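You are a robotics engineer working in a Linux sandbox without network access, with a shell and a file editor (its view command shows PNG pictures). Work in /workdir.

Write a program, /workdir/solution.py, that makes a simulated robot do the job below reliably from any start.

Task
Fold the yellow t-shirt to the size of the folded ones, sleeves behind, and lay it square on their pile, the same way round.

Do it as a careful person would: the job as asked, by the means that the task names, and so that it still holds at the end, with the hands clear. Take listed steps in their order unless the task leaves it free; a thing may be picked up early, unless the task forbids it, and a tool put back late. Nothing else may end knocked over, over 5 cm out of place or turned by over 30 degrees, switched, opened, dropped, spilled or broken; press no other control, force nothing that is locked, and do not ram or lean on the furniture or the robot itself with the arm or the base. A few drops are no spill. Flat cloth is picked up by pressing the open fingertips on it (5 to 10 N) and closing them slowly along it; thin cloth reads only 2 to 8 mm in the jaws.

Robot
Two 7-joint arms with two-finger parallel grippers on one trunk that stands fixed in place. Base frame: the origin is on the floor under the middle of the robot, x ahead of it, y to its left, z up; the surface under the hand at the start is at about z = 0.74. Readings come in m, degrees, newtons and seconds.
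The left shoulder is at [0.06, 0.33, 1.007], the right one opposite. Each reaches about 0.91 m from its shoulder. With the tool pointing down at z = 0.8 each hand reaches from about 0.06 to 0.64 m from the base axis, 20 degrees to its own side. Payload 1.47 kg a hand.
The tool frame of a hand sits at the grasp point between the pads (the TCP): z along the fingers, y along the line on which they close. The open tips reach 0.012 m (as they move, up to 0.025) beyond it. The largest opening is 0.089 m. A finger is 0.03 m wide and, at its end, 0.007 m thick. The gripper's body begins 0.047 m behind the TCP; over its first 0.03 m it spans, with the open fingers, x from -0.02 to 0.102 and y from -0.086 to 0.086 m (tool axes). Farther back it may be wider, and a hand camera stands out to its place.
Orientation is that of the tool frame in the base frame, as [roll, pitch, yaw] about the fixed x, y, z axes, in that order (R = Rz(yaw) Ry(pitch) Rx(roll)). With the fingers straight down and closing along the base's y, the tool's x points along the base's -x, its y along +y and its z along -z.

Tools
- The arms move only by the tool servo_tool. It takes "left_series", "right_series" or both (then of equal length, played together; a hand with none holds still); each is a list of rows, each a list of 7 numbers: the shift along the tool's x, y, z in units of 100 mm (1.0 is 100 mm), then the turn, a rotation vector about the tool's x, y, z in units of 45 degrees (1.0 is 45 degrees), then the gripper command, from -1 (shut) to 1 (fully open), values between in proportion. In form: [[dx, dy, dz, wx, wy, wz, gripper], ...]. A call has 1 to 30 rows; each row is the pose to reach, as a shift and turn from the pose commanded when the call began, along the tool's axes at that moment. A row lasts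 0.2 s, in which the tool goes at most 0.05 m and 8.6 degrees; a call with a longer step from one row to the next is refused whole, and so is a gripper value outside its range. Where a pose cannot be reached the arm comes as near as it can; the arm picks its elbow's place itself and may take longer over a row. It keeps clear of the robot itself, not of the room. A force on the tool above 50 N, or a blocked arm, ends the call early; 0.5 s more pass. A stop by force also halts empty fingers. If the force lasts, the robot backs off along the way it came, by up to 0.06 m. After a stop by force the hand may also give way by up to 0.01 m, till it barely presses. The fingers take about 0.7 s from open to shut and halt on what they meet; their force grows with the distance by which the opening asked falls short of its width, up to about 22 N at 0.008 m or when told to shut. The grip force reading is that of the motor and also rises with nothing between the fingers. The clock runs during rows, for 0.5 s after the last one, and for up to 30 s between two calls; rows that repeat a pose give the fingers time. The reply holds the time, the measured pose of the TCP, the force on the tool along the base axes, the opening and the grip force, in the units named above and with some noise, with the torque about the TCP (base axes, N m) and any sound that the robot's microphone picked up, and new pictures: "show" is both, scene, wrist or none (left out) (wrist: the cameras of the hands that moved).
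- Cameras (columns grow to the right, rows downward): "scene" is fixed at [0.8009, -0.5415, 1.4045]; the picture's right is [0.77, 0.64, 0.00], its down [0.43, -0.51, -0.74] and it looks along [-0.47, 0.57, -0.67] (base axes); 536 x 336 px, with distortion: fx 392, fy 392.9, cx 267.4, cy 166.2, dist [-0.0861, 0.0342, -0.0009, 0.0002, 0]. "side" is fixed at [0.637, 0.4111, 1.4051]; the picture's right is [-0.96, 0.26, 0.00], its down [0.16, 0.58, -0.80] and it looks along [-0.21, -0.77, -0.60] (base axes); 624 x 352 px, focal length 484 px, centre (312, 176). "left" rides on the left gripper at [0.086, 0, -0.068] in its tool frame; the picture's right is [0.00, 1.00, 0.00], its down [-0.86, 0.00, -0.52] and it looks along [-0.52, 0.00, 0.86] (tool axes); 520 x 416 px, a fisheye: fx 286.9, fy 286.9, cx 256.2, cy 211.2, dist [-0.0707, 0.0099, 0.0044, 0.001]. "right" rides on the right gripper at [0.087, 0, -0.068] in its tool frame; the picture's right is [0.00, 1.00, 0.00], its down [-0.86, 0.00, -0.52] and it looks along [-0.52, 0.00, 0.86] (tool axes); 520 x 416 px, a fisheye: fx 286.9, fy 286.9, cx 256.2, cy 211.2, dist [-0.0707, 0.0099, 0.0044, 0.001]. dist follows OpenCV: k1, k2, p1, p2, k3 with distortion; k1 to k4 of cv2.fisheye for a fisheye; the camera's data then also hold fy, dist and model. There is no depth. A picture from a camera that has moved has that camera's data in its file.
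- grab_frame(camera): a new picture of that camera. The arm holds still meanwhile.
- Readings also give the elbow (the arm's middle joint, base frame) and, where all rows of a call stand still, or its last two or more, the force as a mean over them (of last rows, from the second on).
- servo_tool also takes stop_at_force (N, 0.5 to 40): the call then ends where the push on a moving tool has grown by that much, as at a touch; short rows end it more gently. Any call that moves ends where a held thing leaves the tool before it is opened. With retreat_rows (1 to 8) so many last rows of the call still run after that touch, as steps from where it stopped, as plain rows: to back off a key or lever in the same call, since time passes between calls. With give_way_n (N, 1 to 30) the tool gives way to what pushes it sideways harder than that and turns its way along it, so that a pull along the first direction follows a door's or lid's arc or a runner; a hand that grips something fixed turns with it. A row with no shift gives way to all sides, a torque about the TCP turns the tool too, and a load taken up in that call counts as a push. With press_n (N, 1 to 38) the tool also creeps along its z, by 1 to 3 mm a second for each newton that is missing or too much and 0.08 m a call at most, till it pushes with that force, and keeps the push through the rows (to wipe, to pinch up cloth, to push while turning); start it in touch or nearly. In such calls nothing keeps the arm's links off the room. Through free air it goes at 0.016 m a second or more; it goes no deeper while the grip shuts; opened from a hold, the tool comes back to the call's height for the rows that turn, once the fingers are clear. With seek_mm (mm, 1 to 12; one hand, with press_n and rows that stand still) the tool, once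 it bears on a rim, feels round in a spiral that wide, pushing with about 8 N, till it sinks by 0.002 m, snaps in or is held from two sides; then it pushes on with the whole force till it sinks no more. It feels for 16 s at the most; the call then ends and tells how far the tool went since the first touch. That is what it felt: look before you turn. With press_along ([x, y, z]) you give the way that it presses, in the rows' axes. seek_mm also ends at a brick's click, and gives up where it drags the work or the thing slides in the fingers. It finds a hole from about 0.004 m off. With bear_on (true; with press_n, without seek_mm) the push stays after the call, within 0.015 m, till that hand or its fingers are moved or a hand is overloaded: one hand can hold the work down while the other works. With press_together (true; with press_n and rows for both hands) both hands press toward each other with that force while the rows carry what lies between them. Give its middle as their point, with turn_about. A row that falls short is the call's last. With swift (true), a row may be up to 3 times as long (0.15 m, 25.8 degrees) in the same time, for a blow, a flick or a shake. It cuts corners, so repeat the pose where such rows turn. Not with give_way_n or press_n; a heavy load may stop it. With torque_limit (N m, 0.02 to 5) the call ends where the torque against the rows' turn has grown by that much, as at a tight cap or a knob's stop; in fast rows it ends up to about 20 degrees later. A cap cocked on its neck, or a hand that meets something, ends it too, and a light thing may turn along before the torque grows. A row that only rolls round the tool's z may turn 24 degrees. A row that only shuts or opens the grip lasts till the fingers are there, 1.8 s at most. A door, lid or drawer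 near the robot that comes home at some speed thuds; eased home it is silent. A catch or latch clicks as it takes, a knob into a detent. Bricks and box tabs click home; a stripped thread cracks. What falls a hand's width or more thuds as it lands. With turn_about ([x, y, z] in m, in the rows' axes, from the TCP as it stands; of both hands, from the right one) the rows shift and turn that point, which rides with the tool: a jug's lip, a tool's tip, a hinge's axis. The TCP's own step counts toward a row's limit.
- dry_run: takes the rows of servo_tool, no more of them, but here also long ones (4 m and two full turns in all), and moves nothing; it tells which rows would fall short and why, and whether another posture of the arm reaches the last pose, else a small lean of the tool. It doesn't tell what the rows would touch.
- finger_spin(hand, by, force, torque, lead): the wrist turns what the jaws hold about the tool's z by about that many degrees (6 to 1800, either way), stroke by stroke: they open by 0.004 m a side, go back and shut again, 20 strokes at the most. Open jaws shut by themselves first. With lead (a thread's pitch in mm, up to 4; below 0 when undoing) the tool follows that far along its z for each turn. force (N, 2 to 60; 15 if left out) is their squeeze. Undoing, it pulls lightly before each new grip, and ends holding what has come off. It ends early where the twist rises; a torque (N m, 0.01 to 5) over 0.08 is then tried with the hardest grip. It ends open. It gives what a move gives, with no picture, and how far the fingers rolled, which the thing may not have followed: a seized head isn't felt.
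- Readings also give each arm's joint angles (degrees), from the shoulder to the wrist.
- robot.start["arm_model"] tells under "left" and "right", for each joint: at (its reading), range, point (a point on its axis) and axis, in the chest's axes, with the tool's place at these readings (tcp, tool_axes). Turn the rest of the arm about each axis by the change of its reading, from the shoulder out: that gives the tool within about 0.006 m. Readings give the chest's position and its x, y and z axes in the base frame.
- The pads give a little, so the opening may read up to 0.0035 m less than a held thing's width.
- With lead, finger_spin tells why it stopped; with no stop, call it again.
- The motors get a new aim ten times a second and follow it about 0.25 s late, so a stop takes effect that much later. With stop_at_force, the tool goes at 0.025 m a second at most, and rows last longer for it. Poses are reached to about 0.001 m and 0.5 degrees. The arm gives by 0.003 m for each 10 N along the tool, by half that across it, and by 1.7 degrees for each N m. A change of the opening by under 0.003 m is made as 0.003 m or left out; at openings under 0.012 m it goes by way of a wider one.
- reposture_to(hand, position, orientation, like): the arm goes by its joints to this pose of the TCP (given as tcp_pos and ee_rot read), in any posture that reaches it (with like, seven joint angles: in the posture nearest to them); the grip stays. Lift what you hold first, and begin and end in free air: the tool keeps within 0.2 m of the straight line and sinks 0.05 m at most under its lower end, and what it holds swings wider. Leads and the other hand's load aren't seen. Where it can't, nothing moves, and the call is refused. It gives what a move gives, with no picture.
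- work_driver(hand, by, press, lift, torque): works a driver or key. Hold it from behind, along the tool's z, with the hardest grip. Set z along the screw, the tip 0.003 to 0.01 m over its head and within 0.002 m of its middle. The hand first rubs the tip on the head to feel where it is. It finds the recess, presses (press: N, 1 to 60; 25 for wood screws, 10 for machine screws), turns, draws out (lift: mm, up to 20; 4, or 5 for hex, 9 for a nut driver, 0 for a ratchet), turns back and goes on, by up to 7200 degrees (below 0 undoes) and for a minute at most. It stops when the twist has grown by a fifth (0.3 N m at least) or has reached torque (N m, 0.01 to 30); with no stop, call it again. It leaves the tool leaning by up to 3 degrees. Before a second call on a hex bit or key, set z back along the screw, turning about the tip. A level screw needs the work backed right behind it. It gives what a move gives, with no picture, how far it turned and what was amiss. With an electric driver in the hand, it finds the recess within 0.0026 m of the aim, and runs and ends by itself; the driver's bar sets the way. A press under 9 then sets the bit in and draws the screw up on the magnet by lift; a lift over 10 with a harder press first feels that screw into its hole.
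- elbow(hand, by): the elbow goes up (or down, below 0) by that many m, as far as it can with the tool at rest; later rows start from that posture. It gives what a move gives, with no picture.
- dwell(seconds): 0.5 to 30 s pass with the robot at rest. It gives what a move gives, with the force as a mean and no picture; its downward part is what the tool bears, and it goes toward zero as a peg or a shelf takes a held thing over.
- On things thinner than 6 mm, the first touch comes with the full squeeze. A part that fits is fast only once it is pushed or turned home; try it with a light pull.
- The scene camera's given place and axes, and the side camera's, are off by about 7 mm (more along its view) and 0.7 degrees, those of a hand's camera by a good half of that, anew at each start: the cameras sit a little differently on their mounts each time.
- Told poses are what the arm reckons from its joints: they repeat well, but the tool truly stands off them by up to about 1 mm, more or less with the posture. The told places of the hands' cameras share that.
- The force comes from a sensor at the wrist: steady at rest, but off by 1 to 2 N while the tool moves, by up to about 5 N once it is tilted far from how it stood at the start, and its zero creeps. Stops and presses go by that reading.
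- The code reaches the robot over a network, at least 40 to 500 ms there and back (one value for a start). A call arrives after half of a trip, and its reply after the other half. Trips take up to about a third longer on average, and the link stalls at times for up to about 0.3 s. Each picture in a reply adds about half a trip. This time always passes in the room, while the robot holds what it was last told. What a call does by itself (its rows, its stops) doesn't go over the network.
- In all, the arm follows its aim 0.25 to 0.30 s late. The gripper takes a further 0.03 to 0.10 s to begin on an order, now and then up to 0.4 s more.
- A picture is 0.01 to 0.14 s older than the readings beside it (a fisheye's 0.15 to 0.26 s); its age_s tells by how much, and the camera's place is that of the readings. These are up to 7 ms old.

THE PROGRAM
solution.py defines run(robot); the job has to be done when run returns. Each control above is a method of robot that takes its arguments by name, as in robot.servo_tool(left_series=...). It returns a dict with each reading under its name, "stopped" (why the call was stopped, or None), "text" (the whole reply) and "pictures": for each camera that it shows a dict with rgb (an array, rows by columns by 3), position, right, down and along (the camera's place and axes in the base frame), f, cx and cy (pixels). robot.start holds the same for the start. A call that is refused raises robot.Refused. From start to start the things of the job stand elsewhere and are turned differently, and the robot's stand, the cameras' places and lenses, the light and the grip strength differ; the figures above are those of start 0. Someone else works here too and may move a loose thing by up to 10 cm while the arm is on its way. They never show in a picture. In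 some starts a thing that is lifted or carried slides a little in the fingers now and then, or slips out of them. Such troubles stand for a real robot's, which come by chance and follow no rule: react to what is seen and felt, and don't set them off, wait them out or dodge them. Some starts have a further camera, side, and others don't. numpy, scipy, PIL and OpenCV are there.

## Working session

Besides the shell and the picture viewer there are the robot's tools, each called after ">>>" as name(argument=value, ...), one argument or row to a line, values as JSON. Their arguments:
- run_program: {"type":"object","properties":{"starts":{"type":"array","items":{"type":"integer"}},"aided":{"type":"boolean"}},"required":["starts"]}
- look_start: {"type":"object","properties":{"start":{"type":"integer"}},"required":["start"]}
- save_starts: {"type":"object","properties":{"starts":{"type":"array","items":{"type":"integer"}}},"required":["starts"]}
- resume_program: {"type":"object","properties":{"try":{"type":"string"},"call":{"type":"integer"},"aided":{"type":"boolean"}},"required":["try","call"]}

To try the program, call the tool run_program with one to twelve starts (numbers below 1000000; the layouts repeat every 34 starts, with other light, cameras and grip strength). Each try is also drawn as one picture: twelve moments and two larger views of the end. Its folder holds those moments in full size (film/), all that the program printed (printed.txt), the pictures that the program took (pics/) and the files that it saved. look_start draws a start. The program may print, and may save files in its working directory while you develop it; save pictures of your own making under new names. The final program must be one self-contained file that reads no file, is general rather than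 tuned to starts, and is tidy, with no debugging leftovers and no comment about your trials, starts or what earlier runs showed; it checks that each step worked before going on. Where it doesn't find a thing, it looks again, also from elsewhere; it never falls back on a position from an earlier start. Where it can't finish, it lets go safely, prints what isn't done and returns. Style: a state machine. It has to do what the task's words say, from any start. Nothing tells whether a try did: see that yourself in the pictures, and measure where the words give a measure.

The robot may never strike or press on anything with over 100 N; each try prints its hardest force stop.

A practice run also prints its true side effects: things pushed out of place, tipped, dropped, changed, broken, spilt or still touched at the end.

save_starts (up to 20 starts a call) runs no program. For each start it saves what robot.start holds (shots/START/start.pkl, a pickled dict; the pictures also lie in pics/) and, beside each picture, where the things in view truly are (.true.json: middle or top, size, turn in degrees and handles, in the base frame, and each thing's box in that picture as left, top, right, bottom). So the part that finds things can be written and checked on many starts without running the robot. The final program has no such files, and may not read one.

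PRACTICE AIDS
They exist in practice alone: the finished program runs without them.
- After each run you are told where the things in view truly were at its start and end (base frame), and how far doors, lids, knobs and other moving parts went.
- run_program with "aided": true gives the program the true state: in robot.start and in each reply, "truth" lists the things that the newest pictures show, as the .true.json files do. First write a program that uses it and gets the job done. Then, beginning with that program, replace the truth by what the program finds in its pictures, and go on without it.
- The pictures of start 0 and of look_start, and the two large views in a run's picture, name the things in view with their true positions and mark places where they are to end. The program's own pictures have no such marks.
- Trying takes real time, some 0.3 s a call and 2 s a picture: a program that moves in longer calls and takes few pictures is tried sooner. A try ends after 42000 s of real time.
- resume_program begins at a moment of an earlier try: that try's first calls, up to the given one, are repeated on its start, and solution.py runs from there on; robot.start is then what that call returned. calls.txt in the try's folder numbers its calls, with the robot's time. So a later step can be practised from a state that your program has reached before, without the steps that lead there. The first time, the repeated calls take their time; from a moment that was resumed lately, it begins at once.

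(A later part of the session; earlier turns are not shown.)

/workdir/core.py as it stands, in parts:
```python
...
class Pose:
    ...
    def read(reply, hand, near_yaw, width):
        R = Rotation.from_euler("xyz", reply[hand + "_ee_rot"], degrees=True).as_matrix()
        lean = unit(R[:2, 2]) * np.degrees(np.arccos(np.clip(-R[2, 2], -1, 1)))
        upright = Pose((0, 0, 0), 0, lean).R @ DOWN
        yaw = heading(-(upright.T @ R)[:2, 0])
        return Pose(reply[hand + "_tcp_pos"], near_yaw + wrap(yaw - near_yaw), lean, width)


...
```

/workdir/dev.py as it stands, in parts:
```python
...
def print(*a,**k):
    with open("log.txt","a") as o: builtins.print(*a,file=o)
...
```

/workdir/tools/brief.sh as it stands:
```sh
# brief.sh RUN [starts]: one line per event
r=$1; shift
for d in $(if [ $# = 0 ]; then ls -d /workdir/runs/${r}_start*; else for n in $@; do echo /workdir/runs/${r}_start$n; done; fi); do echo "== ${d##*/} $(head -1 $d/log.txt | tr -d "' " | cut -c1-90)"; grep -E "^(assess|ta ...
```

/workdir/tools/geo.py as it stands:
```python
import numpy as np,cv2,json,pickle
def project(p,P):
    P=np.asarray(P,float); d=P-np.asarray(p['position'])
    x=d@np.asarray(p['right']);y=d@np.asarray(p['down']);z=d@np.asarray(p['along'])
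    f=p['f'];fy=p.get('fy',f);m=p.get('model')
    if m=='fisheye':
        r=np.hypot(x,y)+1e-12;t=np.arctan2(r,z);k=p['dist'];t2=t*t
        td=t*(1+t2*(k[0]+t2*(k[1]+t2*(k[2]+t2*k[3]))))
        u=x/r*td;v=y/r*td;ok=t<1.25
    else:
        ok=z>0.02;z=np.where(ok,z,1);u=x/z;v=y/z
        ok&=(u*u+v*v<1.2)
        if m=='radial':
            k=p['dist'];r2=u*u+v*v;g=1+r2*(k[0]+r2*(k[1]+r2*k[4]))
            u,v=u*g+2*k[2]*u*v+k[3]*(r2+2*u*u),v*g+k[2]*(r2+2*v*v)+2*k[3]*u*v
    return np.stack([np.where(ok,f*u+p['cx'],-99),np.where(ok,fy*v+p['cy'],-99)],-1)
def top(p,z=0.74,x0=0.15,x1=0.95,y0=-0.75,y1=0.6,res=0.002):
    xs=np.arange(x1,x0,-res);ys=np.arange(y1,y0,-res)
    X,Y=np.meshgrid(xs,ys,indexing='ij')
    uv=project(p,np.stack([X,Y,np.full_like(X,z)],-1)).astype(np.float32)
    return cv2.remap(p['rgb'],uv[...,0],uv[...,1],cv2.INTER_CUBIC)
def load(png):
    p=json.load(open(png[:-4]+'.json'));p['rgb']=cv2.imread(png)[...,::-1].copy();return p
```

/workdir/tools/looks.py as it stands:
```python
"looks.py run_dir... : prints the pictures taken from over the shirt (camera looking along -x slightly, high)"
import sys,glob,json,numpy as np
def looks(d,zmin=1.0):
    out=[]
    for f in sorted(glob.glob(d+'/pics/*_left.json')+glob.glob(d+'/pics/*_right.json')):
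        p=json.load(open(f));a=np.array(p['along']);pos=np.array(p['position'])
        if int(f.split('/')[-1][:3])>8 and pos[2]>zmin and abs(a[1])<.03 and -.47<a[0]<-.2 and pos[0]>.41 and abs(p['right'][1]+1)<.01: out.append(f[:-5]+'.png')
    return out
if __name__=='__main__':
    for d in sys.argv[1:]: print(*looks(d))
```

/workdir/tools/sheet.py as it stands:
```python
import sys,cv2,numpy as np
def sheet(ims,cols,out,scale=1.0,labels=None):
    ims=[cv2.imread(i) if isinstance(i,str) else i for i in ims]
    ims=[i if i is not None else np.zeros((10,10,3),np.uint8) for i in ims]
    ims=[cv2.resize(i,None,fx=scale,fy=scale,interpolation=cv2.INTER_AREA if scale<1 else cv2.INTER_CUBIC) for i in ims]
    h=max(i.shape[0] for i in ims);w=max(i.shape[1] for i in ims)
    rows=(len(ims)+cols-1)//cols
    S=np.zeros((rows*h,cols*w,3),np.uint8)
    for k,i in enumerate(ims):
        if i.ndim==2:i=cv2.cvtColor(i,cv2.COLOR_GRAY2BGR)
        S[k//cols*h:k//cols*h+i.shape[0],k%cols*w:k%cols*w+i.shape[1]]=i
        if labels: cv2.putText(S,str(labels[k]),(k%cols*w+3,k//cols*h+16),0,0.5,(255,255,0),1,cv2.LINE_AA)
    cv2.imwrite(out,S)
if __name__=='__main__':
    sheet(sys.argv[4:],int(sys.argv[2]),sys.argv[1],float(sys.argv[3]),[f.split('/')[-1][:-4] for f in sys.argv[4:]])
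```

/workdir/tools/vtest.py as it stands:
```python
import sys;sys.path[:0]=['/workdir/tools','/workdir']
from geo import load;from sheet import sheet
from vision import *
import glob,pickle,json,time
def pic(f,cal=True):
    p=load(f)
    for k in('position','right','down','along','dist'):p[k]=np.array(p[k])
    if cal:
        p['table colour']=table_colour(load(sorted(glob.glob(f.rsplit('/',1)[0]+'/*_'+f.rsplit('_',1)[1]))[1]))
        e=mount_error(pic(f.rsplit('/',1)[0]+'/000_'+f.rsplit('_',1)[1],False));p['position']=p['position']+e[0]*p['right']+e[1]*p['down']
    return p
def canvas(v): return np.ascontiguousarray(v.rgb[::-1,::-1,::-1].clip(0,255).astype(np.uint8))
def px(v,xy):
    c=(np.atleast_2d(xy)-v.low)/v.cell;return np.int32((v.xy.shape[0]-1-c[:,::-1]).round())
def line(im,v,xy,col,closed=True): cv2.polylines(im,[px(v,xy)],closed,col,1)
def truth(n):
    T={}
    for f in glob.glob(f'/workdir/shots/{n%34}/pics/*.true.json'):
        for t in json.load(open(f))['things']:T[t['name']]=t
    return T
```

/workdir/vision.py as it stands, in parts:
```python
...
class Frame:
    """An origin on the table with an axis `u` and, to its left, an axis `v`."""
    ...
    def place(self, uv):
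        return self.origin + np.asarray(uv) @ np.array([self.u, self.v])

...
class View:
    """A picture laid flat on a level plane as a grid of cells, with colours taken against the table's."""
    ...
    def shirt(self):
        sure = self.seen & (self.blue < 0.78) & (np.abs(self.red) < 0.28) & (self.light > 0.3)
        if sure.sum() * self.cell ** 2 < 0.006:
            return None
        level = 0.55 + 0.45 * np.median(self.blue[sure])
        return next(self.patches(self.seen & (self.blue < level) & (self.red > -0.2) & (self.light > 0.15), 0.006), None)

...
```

View /workdir/runs/008_start14/film.png

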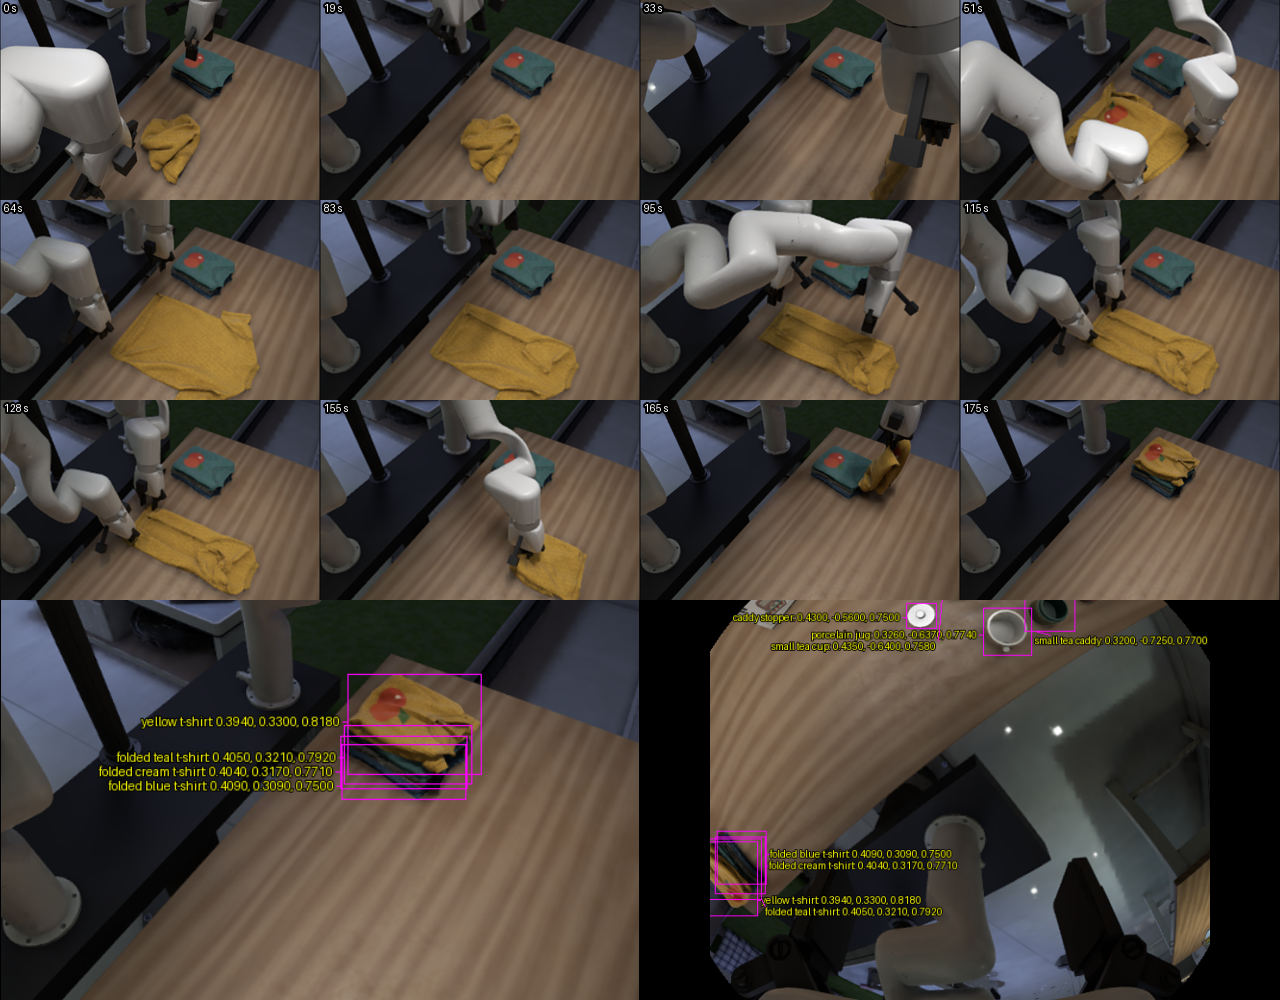

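```bash
cd /workdir; python tools/looks.py runs/008_start{14,33,1,30,6} | sed 's/runs.008_start[0-9]*.pics.//g;s/.png//g'; for n in 14 33; do ls runs/008_start$n/pics | grep png | tail -22 | tr '\n' ' ' | sed 's/.png//g'; echo; done; sed -n '/STATE fold_side/,$p' runs/008_start14/log.txt | cut -c1-200
```

```text
009_right 021_left 034_left 043_left 053_right 062_left 071_right 080_left 081_left 083_left 095_left
009_left 021_left 034_left 043_left 052_right 060_left 069_right 078_left 079_left 081_right 093_left
009_right 021_right 034_right 047_right 060_right 069_right 080_right 087_right 096_right
009_right 022_right 034_right 047_right 056_right 064_right 072_right 079_right 087_right 095_right 103_right 110_right 117_right
009_right 021_right 034_right 048_right 059_right 085_right 111_right 133_right 155_right 177_right 199_right 220_right 242_right
073_left 073_right 074_left 074_right 076_left 076_right 080_left 080_right 081_left 083_left 085_left 086_left 088_left 091_left 091_scene 092_left 092_scene 093_left 093_scene 095_left 096_left 096_scene 
072_left 072_right 074_left 074_right 078_left 078_right 079_left 081_left 081_right 083_left 083_right 084_left 087_left 089_left 089_scene 090_left 090_scene 091_left 091_scene 093_left 094_left 094_scene 
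STATE fold_side
strip [-0.009 -0.21 ] [0.447 0.225]
flap 1 0.331 0.225
flap 1 0.017 0.155
fold 25 {'left': ([0.623, 0.202], 183, [0.0, -2.0], [0.634, -0.01]), 'right': ([0.313, 0.119], -177, [0.0, -2.0], [0.317, 0.041])}
#28 [69.3|1713] l(0.622,0.219,0.865) w32.7 F(0.4,-0.2,0.0) r(0.311,0.135,0.864) w33.1 F(-0.2,0.2,0.0)
#29 [71.2|1738] l(0.623,0.219,0.766) w32.7 F(0.5,0.3,2.6) r(0.313,0.137,0.767) w33.4 F(0.0,-0.5,3.1)
#30 [73.8|1829] l(0.625,0.204,0.767) w2.3 F(-0.4,1.5,5.3) r(0.313,0.122,0.767) w4.6 F(0.0,1.3,5.1)
#31 [77.7|1973] l(0.634,-0.018,0.781) w2.3 F(0.1,0.1,-0.3) r(0.318,0.032,0.778) w2.7 F(-0.2,-0.2,0.3)
#32 [79.5|2011] l(0.632,-0.054,0.886) w25.1 F(-0.2,0.3,-0.8) r(0.320,-0.007,0.886) w24.7 F(0.0,0.1,-0.2)
#33 [82.6|2022] l(0.449,0.001,1.156) w88.9 F(0.2,0.1,0.0) r(0.271,-0.498,1.131) w88.9 F(-0.4,0.1,0.1)
STATE fold_side
strip [-0.011 -0.21 ] [0.444 0.099]
flap -1 0.302 0.21
flap -1 0.008 0.16
fold 25 {'right': ([0.614, -0.183], -177, [-0.0, 2.0], [0.604, 0.007]), 'left': ([0.318, -0.15], 183, [-0.0, 2.0], [0.313, -0.058])}
#35 [85.4|2033] l(0.319,-0.168,0.864) w32.3 F(0.4,0.1,-0.1) r(0.615,-0.201,0.865) w33.1 F(-0.3,-0.2,0.0)
#36 [87.4|2058] l(0.319,-0.167,0.766) w32.7 F(0.1,0.3,2.7) r(0.615,-0.201,0.766) w33.4 F(-0.9,-0.5,2.6)
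#37 [89.9|2145] l(0.319,-0.152,0.767) w2.3 F(0.2,-1.0,3.3) r(0.615,-0.186,0.767) w4.2 F(-0.4,-1.2,4.2)
#38 [92.6|2251] l(0.312,-0.048,0.779) w2.3 F(0.1,-0.1,-0.1) r(0.605,0.016,0.781) w2.3 F(0.0,-0.5,0.3)
#39 [95.1|2305] l(0.312,-0.010,0.887) w24.3 F(0.4,0.1,-0.2) r(0.600,0.051,0.888) w24.7 F(-0.1,-0.1,0.1)
#40 [97.4|2315] l(0.269,0.499,1.131) w88.9 F(0.3,0.0,-0.1) r(0.445,-0.036,1.156) w88.9 F(0.0,-0.3,0.2)
STATE fold_side
strip [-0.018 -0.091] [0.439 0.103]
STATE fold_hem
fold 25 {'left': ([0.312, 0.065], 273, [5.0, -10.0], [0.738, 0.09]), 'right': ([0.313, -0.083], -267, [3.0, 10.0], [0.753, -0.058])}
#42 [100.1|2326] l(0.288,0.069,0.867) w39.9 F(0.4,0.1,-0.1) r(0.292,-0.088,0.867) w39.9 F(0.1,0.3,-0.2)
#43 [102.1|2354] l(0.291,0.067,0.768) w40.3 F(-0.3,2.3,5.0) r(0.292,-0.088,0.769) w39.9 F(0.0,-0.1,0.9)
#44 [103.4|2404] l(0.291,0.067,0.768) w40.3 F(-0.8,2.2,5.9) r(0.292,-0.088,0.768) w39.9 F(-0.6,-0.9,6.8)
#45 [105.6|2488] l(0.311,0.068,0.768) w1.9 F(-1.1,-0.4,4.6) r(0.312,-0.086,0.769) w2.7 F(-3.2,0.0,11.8)
TROUBLE fold_hem: the pinch caught too little cloth
#46 [108.2|2558] l(0.313,0.066,0.964) w39.9 F(-0.1,-0.1,0.0) r(0.312,-0.083,0.964) w39.5 F(-0.2,-0.1,0.1)
#47 [110.4|2568] l(0.441,0.003,1.156) w88.9 F(0.4,0.2,-0.2) r(0.270,-0.499,1.132) w88.9 F(-0.1,-0.3,-0.2)
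STATE fold_side
strip [-0.004 -0.097] [0.443 0.101]
STATE fold_hem
fold 25 {'left': ([0.326, 0.061], 273, [5.0, -10.0], [0.734, 0.087]), 'right': ([0.33, -0.088], -267, [3.0, 10.0], [0.745, -0.062])}
#49 [113.3|2579] l(0.304,0.065,0.868) w39.5 F(0.3,0.0,0.0) r(0.308,-0.092,0.868) w39.9 F(-0.2,-0.3,-0.2)
#50 [115.3|2605] l(0.305,0.064,0.768) w39.9 F(-0.3,2.2,5.2) r(0.309,-0.093,0.768) w39.9 F(-0.2,-0.1,-0.1)
#51 [116.6|2644] l(0.305,0.064,0.768) w39.9 F(-0.5,1.9,5.1) r(0.309,-0.093,0.768) w40.3 F(-1.1,-0.8,6.4)
#52 [119.0|2737] l(0.325,0.063,0.768) w1.9 F(-1.8,-0.5,7.5) r(0.330,-0.091,0.768) w4.2 F(-2.9,-0.3,10.7)
TROUBLE fold_hem: the pinch caught too little cloth
#53 [121.4|2803] l(0.326,0.061,0.963) w39.9 F(0.2,0.1,-0.3) r(0.329,-0.088,0.963) w39.9 F(-0.1,0.1,-0.5)
#54 [123.6|2812] l(0.272,0.500,1.130) w88.9 F(0.1,0.3,-0.1) r(0.449,0.002,1.157) w88.9 F(0.1,-0.1,-0.3)
STATE fold_side
strip [-0.002 -0.092] [0.44  0.105]
STATE fold_hem
fold 25 {'left': ([0.325, 0.065], 273, [5.0, -10.0], [0.729, 0.09]), 'right': ([0.333, -0.082], -267, [3.0, 10.0], [0.737, -0.057])}
#56 [126.3|2823] l(0.303,0.068,0.867) w39.9 F(0.3,0.1,0.1) r(0.311,-0.087,0.867) w39.9 F(-0.2,-0.1,-0.3)
#57 [128.4|2849] l(0.304,0.068,0.768) w40.3 F(-1.0,2.3,4.6) r(0.311,-0.086,0.768) w39.9 F(-0.3,0.0,2.0)
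#58 [131.4|2961] l(0.324,0.068,0.767) w2.3 F(-1.5,0.1,5.2) r(0.331,-0.086,0.769) w4.6 F(-2.9,-0.3,10.1)
#59 [136.4|3130] l(0.731,0.096,0.790) w2.3 F(0.1,0.3,-0.2) r(0.737,-0.066,0.786) w4.2 F(-0.2,-0.2,-0.6)
#60 [139.3|3185] l(0.764,0.100,0.891) w25.1 F(0.3,-0.1,0.0) r(0.771,-0.065,0.889) w24.7 F(-0.1,-0.2,-0.3)
STATE carry
#61 [143.0|3200] l(0.349,0.410,1.136) w88.9 F(0.1,0.5,0.3) r(0.270,-0.502,1.131) w88.9 F(-0.2,-0.1,-0.2)
#62 [144.9|3207] l(0.352,0.232,1.134) w88.9 F(0.1,0.0,-0.1)
pile [0.4088 0.3213] -6.0 [0.2198 0.1841] 0.8034
#63 [147.0|3214] l(0.575,0.006,1.015) w88.9 F(0.2,0.0,0.1)
packet [0.237 0.198] [ 0.231 -0.099] [0.468 0.099]
carry 93 264 [10.  1.] 25 [ 7. -3.]
#65 [149.5|3222] l(0.544,0.001,0.867) w54.7 F(0.1,0.0,-0.2)
#66 [151.3|3251] l(0.544,0.001,0.768) w54.7 F(0.1,0.0,1.2)
#67 [152.5|3298] l(0.545,0.000,0.768) w55.5 F(-2.1,1.5,5.4)
#68 [154.8|3433] l(0.572,-0.001,0.771) w7.6 F(-2.9,0.6,11.2)
#69 [157.8|3588] l(0.671,0.007,1.025) w6.8 F(0.3,-0.1,-0.8)
#70 [162.6|3781] l(0.562,0.278,1.081) w6.5 F(0.0,-0.7,-0.5)
#71 [165.3|3881] l(0.553,0.307,0.983) w6.5 F(0.2,0.1,-0.2)
#72 [168.6|4028] l(0.325,0.330,0.841) w6.5 F(1.5,-0.1,1.3)
#73 [170.8|4092] l(0.275,0.334,0.943) w50.2 F(0.2,-0.1,-0.2)
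STATE check
#74 [173.0|4098] l(0.351,0.322,1.063) w88.9 F(0.2,-0.1,0.0)
result [-0.003  0.002] [0.005 0.011] (2.1, array([0.225, 0.191]))
#75 [174.8|4104] l(0.269,0.500,1.130) w88.9 F(0.2,0.0,0.3)
```

```bash
cd /workdir; cat > tools/zoom.py <<'E'
"zoom.py out cols half res z RUN.START/pic ... : rectified views centred on the yellow shirt"
import sys;sys.path[:0]=['/workdir/tools']
from vtest import *
from geo import top
out,cols,half,res,z=sys.argv[1],int(sys.argv[2]),*map(float,sys.argv[3:6]);ims=[];lab=[]
for a in sys.argv[6:]:
    r,k=a.split('/');f=sorted(glob.glob(f'/workdir/runs/{r.replace(".","_start")}/pics/{k}*.png'))
    f=[x for x in f if 'left' in x or 'right' in x]
    best=None
    for x in f:
        p=pic(x);c=View(p,z,p['position'][:2]).shirt()
        if c and (best is None or np.linalg.norm(c.centre-p['position'][:2])<best[0]): best=(np.linalg.norm(c.centre-p['position'][:2]),p,c)
    _,p,c=best;m=(c.cells.min(0)+c.cells.max(0))/2
    im=top(p,z,m[0]-half,m[0]+half,m[1]-half,m[1]+half,res)[...,::-1]
    ims.append(np.uint8(np.clip(im*(175/np.median(View(p,z,m).read(View(p,z,m).rgb[...,0],c.cells))),0,255)));lab.append(a)
sheet(ims,cols,out,1.0,lab)
E
python tools/zoom.py v/a.png 4 .25 .0013 .745 008.14/{034,043,053,071} 008.33/{043,052,060,069}; python tools/zoom.py v/b.png 4 .15 .00078 .75 008.14/083 008.33/081; python tools/zoom.py v/c.png 4 .15 .00078 .82 008.14/095 008.33/093; python - <<'E'
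import cv2,numpy as np
a,b,c=[cv2.imread(f'/workdir/v/{k}.png') for k in 'abc']
d=np.hstack([b[:,:b.shape[1]//2],c[:,:c.shape[1]//2]]);w=min(a.shape[1],d.shape[1])
cv2.imwrite('/workdir/v/a.png',np.vstack([a[:,:w],d[:,:w]]))
E
```

```text
(no output)
```

View /workdir/v/a.png

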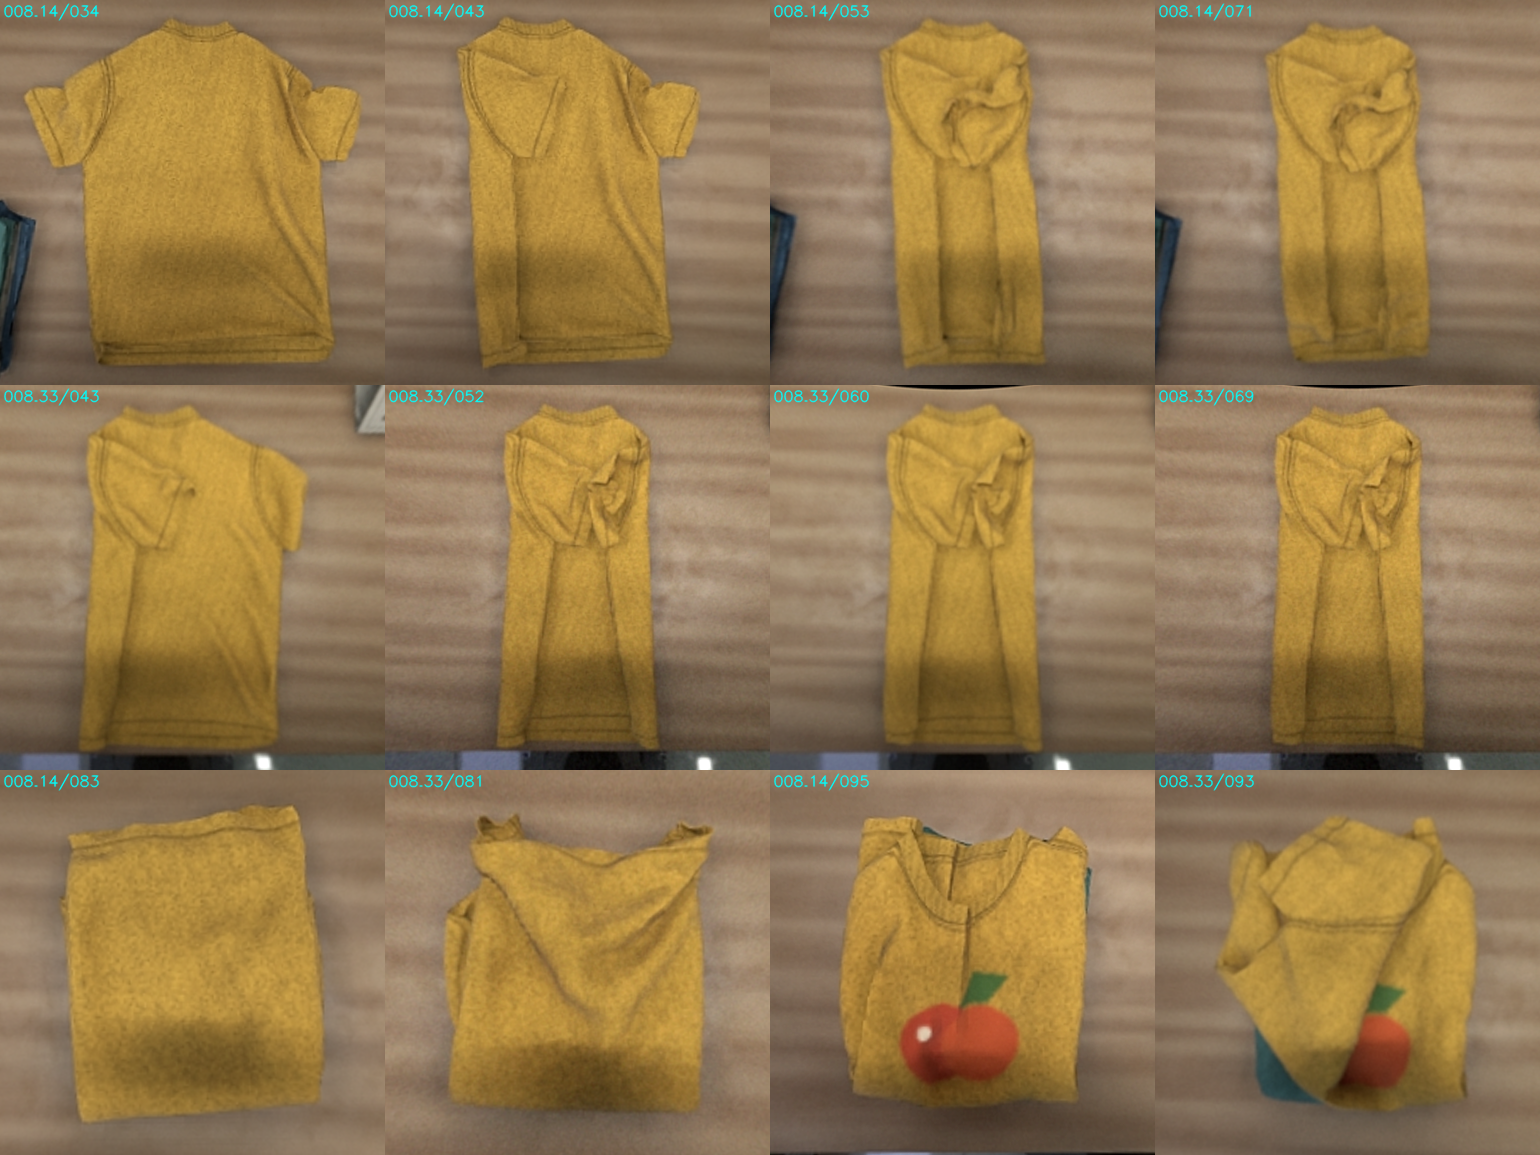

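```bash
cd /workdir
python - <<'E'
import cv2,numpy as np,sys
sys.path.insert(0,'/workdir/tools')
from sheet import sheet
from geo import *
ims=[]
for n,ks,c in((14,(91,92,93),(.48,.3,.92)),(33,(89,90,91),(.74,.39,.92))):
    for k in ks:
        p=load(f'/workdir/runs/008_start{n}/pics/{k:03d}_scene.png');u,v=project(p,np.array(c)).astype(int)
        im=cv2.copyMakeBorder(p['rgb'][...,::-1],100,100,100,100,0)[v+100-65:v+100+65,u+100-75:u+100+75]
        ims.append(cv2.resize(np.uint8(np.clip(im*1.4,0,255)),(390,338),interpolation=cv2.INTER_CUBIC))
    ims.append(cv2.resize(cv2.imread(f'/workdir/runs/008_start{n}/pics/{ks[0]:03d}_left.png'),(390,312)))
sheet(ims,4,'/workdir/v/a.png')
E
python - <<'E'
import sys;sys.path[:0]=['/workdir/tools']
from vtest import *
out=[]
for n in range(34):
    t=truth(n)['folded teal t-shirt'];f=Frame(t['centre'][:2],t['yaw']+90)
    d=lambda u,v:np.linalg.norm(f.place([u,v])-[.06,-.33])
    out.append((round(d(.12,-.07),2),n,t['centre'][:2],round(f.angle),round(d(-.1,-.07),2),round(d(-.1,.07),2)))
print(*sorted(out),sep='\n')
E
```

```text
(np.float64(0.63), 30, [0.519, 0.107], -24, np.float64(0.53), np.float64(0.67))
(np.float64(0.66), 8, [0.485, 0.18], -16, np.float64(0.56), np.float64(0.7))
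(np.float64(0.68), 31, [0.48, 0.188], -8, np.float64(0.56), np.float64(0.69))
(np.float64(0.73), 14, [0.405, 0.321], -6, np.float64(0.64), np.float64(0.77))
(np.float64(0.74), 4, [0.563, 0.226], -21, np.float64(0.65), np.float64(0.79))
(np.float64(0.74), 29, [0.495, 0.147], 29, np.float64(0.53), np.float64(0.58))
(np.float64(0.75), 16, [0.526, 0.178], 7, np.float64(0.57), np.float64(0.67))
(np.float64(0.76), 20, [0.428, 0.285], 13, np.float64(0.6), np.float64(0.71))
(np.float64(0.76), 22, [0.476, 0.272], 1, np.float64(0.62), np.float64(0.74))
(np.float64(0.76), 26, [0.602, 0.14], -4, np.float64(0.6), np.float64(0.71))
(np.float64(0.77), 28, [0.555, 0.234], -7, np.float64(0.64), np.float64(0.76))
(np.float64(0.79), 2, [0.554, 0.166], 22, np.float64(0.58), np.float64(0.64))
(np.float64(0.79), 5, [0.48, 0.294], 9, np.float64(0.63), np.float64(0.75))
(np.float64(0.79), 7, [0.595, 0.185], -3, np.float64(0.62), np.float64(0.74))
(np.float64(0.8), 1, [0.505, 0.253], 18, np.float64(0.61), np.float64(0.7))
(np.float64(0.8), 12, [0.541, 0.306], -9, np.float64(0.69), np.float64(0.82))
(np.float64(0.81), 3, [0.565, 0.345], -23, np.float64(0.76), np.float64(0.89))
(np.float64(0.81), 9, [0.566, 0.305], -15, np.float64(0.71), np.float64(0.84))
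(np.float64(0.81), 21, [0.472, 0.423], -22, np.float64(0.78), np.float64(0.92))
(np.float64(0.83), 6, [0.58, 0.321], -15, np.float64(0.73), np.float64(0.87))
(np.float64(0.83), 10, [0.502, 0.267], 31, np.float64(0.62), np.float64(0.68))
(np.float64(0.83), 11, [0.52, 0.418], -27, np.float64(0.81), np.float64(0.95))
(np.float64(0.84), 27, [0.57, 0.205], 31, np.float64(0.63), np.float64(0.67))
(np.float64(0.86), 17, [0.518, 0.372], 2, np.float64(0.72), np.float64(0.85))
(np.float64(0.87), 25, [0.612, 0.379], -22, np.float64(0.81), np.float64(0.95))
(np.float64(0.89), 15, [0.508, 0.335], 30, np.float64(0.68), np.float64(0.75))
(np.float64(0.89), 19, [0.541, 0.357], 12, np.float64(0.72), np.float64(0.82))
(np.float64(0.9), 23, [0.555, 0.325], 26, np.float64(0.7), np.float64(0.77))
(np.float64(0.91), 24, [0.635, 0.262], 20, np.float64(0.71), np.float64(0.77))
(np.float64(0.92), 13, [0.665, 0.324], -4, np.float64(0.77), np.float64(0.89))
(np.float64(0.96), 0, [0.679, 0.262], 31, np.float64(0.74), np.float64(0.78))
(np.float64(0.96), 18, [0.517, 0.413], 34, np.float64(0.75), np.float64(0.82))
(np.float64(0.97), 33, [0.668, 0.39], -1, np.float64(0.83), np.float64(0.94))
(np.float64(1.06), 32, [0.586, 0.507], 28, np.float64(0.87), np.float64(0.94))
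```

View /workdir/v/a.png

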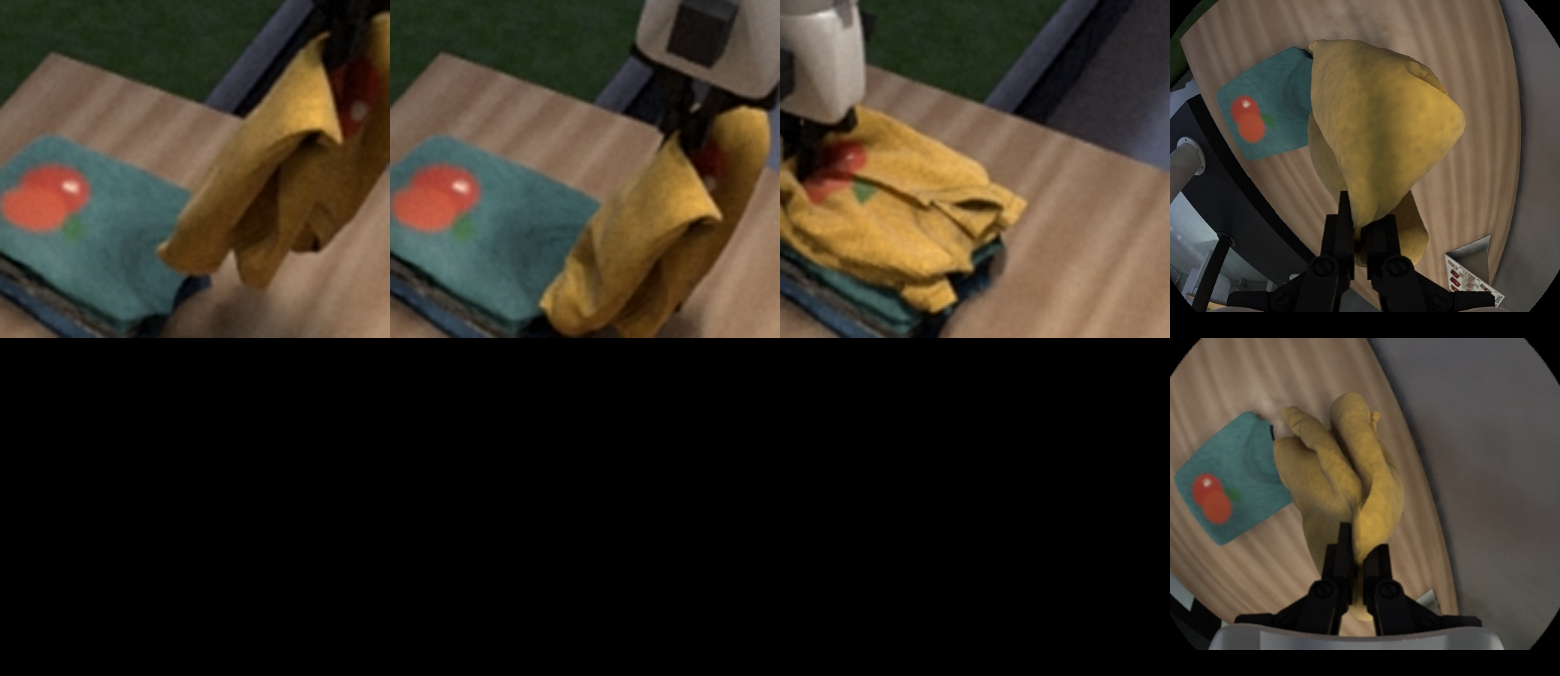

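```bash
cd /workdir
python tools/zoom.py v/a.png 6 .22 .0017 .745 008.{0,1,14,17,20,23,26,27,31,33,6}/021 008.30/022;  grep -B4 "too little" runs/008_start30/log.txt | cut -c1-190 | head -10; grep -B5 -m2 "too little" runs/008_start6/log.txt | cut -c1-190; grep -B2 -m1 "not arrive" runs/008_start{6,1,0}/log.txt -h | cut -c1-420; grep -B4 "too little" runs/008_start{1,33}/log.txt -h | cut -c1-190; tail -5 runs/008_start30/log.txt | cut -c1-200
```

```text
fold 25 {'right': ([0.663, -0.452], -175, [-0.0, 2.0], [0.643, -0.212]), 'left': ([0.353, -0.406], 185, [9.0, -22.0], [0.345, -0.31])}
#45 [99.1|2480] l(0.352,-0.411,0.872) w32.8 F(-0.5,0.3,0.8) r(0.664,-0.470,0.865) w33.3 F(0.0,0.0,0.1)
#46 [100.6|2509] l(0.351,-0.411,0.774) w32.8 F(-0.6,0.2,2.8) r(0.665,-0.469,0.767) w33.5 F(-0.4,-0.2,2.7)
#47 [102.1|2572] l(0.349,-0.397,0.767) w0.0 F(-0.1,-0.6,4.3) r(0.664,-0.454,0.767) w2.7 F(-0.1,-1.7,4.8)
TROUBLE fold_side: the pinch caught too little cloth
--
fold 25 {'right': ([0.654, -0.442], -175, [-0.0, 2.0], [0.636, -0.223]), 'left': ([0.357, -0.405], 185, [9.0, -22.0], [0.349, -0.31])}
#51 [110.2|2647] l(0.352,-0.411,0.874) w32.8 F(-0.9,0.3,0.5) r(0.656,-0.459,0.866) w32.8 F(0.0,-0.3,0.0)
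#52 [111.7|2674] l(0.356,-0.412,0.775) w32.8 F(-0.8,0.1,2.5) r(0.656,-0.460,0.767) w32.8 F(-0.6,0.1,1.7)
#53 [113.2|2733] l(0.352,-0.397,0.767) w0.8 F(-0.2,-0.8,4.7) r(0.656,-0.446,0.767) w3.5 F(-0.4,-2.2,8.4)
right hand would fall short: row 9, 10, 11, 12 (row 9: the arm would meet the other arm; short by 0.028 m and 0.0 degrees; another posture
fold 25 {'right': ([0.701, -0.243], -180, [30.0, 2.0], [0.702, -0.038])}
#64 [115.4|2879] r(0.689,-0.260,0.868) w32.8 F(-0.7,-0.4,-1.1)
#65 [117.1|2904] r(0.690,-0.261,0.771) w32.8 F(-1.4,-0.3,3.0)
#66 [119.4|2976] r(0.691,-0.245,0.772) w0.0 F(-1.1,-2.1,4.7)
TROUBLE fold_side: the pinch caught too little cloth
--
right hand would fall short: row 4, 5, 6, 7, 8, 9, 10, 11, 12 (row 4: the arm would meet the other arm; short by 0.067 m and 1.0 d
fold 25 {'right': ([0.698, -0.24], -180, [30.0, 2.0], [0.699, -0.041])}
#88 [130.2|3160] r(0.687,-0.257,0.869) w33.3 F(-0.7,-0.2,-1.1)
#89 [132.0|3183] r(0.687,-0.257,0.771) w33.3 F(-1.3,-0.8,2.6)
#90 [134.3|3249] r(0.688,-0.242,0.771) w0.0 F(-1.7,-1.7,4.7)
TROUBLE fold_side: the pinch caught too little cloth
#108 [147.7|3392] l(0.400,-0.197,0.864) w32.8 F(-0.2,-0.4,0.2) r(0.699,-0.253,0.866) w32.8 F(0.1,-0.1,0.4)
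#109 [149.9|3427] l(0.403,-0.195,0.778) w32.8 F(-0.4,-0.2,0.0) r(0.700,-0.254,0.820) w32.8 F(0.1,0.7,0.4) right hand out of reach, approached as far as the arm can: row 2 (row 2: joint 3, 7 at its end (1 is at the shoulder); short by 0.045 m and 2.0 degrees)
TROUBLE fold_side: a hand did not arrive
--
#59 [131.6|3426] l(0.632,-0.003,0.778) w3.2 F(0.2,0.3,0.2)
#60 [132.9|3475] l(0.631,-0.033,0.797) w25.2 F(-0.3,-0.4,-0.1) left hand out of reach, approached as far as the arm can: row 3 (row 3: joint 1 at its end (1 is at the shoulder); short by 0.019 m and 0.0 degrees)
TROUBLE fold_side: a hand did not arrive
--
#44 [109.0|3099] l(0.425,-0.335,0.780) w3.2 F(1.1,-0.8,-0.1) r(0.718,-0.392,0.779) w2.7 F(-1.4,0.1,0.3)
#45 [110.7|3137] l(0.385,-0.327,0.825) w30.4 F(-0.1,-0.4,-0.7) r(0.757,-0.398,0.847) w29.9 F(-0.5,-0.1,-0.3) left hand out of reach, approached as far as the arm can: row 4 (row 4: the arm would meet the other arm; short by 0.024 m and 0.0 degrees)
TROUBLE lay_by_hem: a hand did not arrive
fold 25 {'left': ([0.457, 0.006], 179, [-0.0, -2.0], [0.457, 0.001])}
#64 [139.1|3534] l(0.458,0.026,0.863) w33.6 F(0.6,0.9,0.0) r(0.269,-0.499,1.130) w88.8 F(0.1,-0.4,0.1)
#65 [140.8|3562] l(0.458,0.022,0.768) w33.6 F(0.0,0.5,4.8)
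#66 [143.0|3649] l(0.458,0.006,0.769) w0.0 F(0.5,2.5,8.3)
TROUBLE fold_side: the pinch caught too little cloth
--
fold 25 {'left': ([0.347, 0.099], 179, [-0.0, -2.0], [0.347, 0.09])}
#42 [96.1|2377] l(0.347,0.116,0.866) w32.5 F(0.5,0.1,0.4) r(0.268,-0.498,1.128) w88.4 F(0.7,-0.3,0.2)
#43 [98.0|2403] l(0.348,0.115,0.768) w32.8 F(-0.1,0.2,5.6)
#44 [99.8|2468] l(0.348,0.100,0.768) w0.0 F(-0.1,2.1,7.9)
TROUBLE fold_side: the pinch caught too little cloth
    ~~~~~~~^^^^^^^^^^^^^^^^^^^^^^^^^^^^^^^^^^^^^^^
  File "/workdir/job.py", line 91, in go
    raise Trouble(self.reply["stopped"] or "a hand did not arrive")
job.Trouble: a hand did not arrive
```

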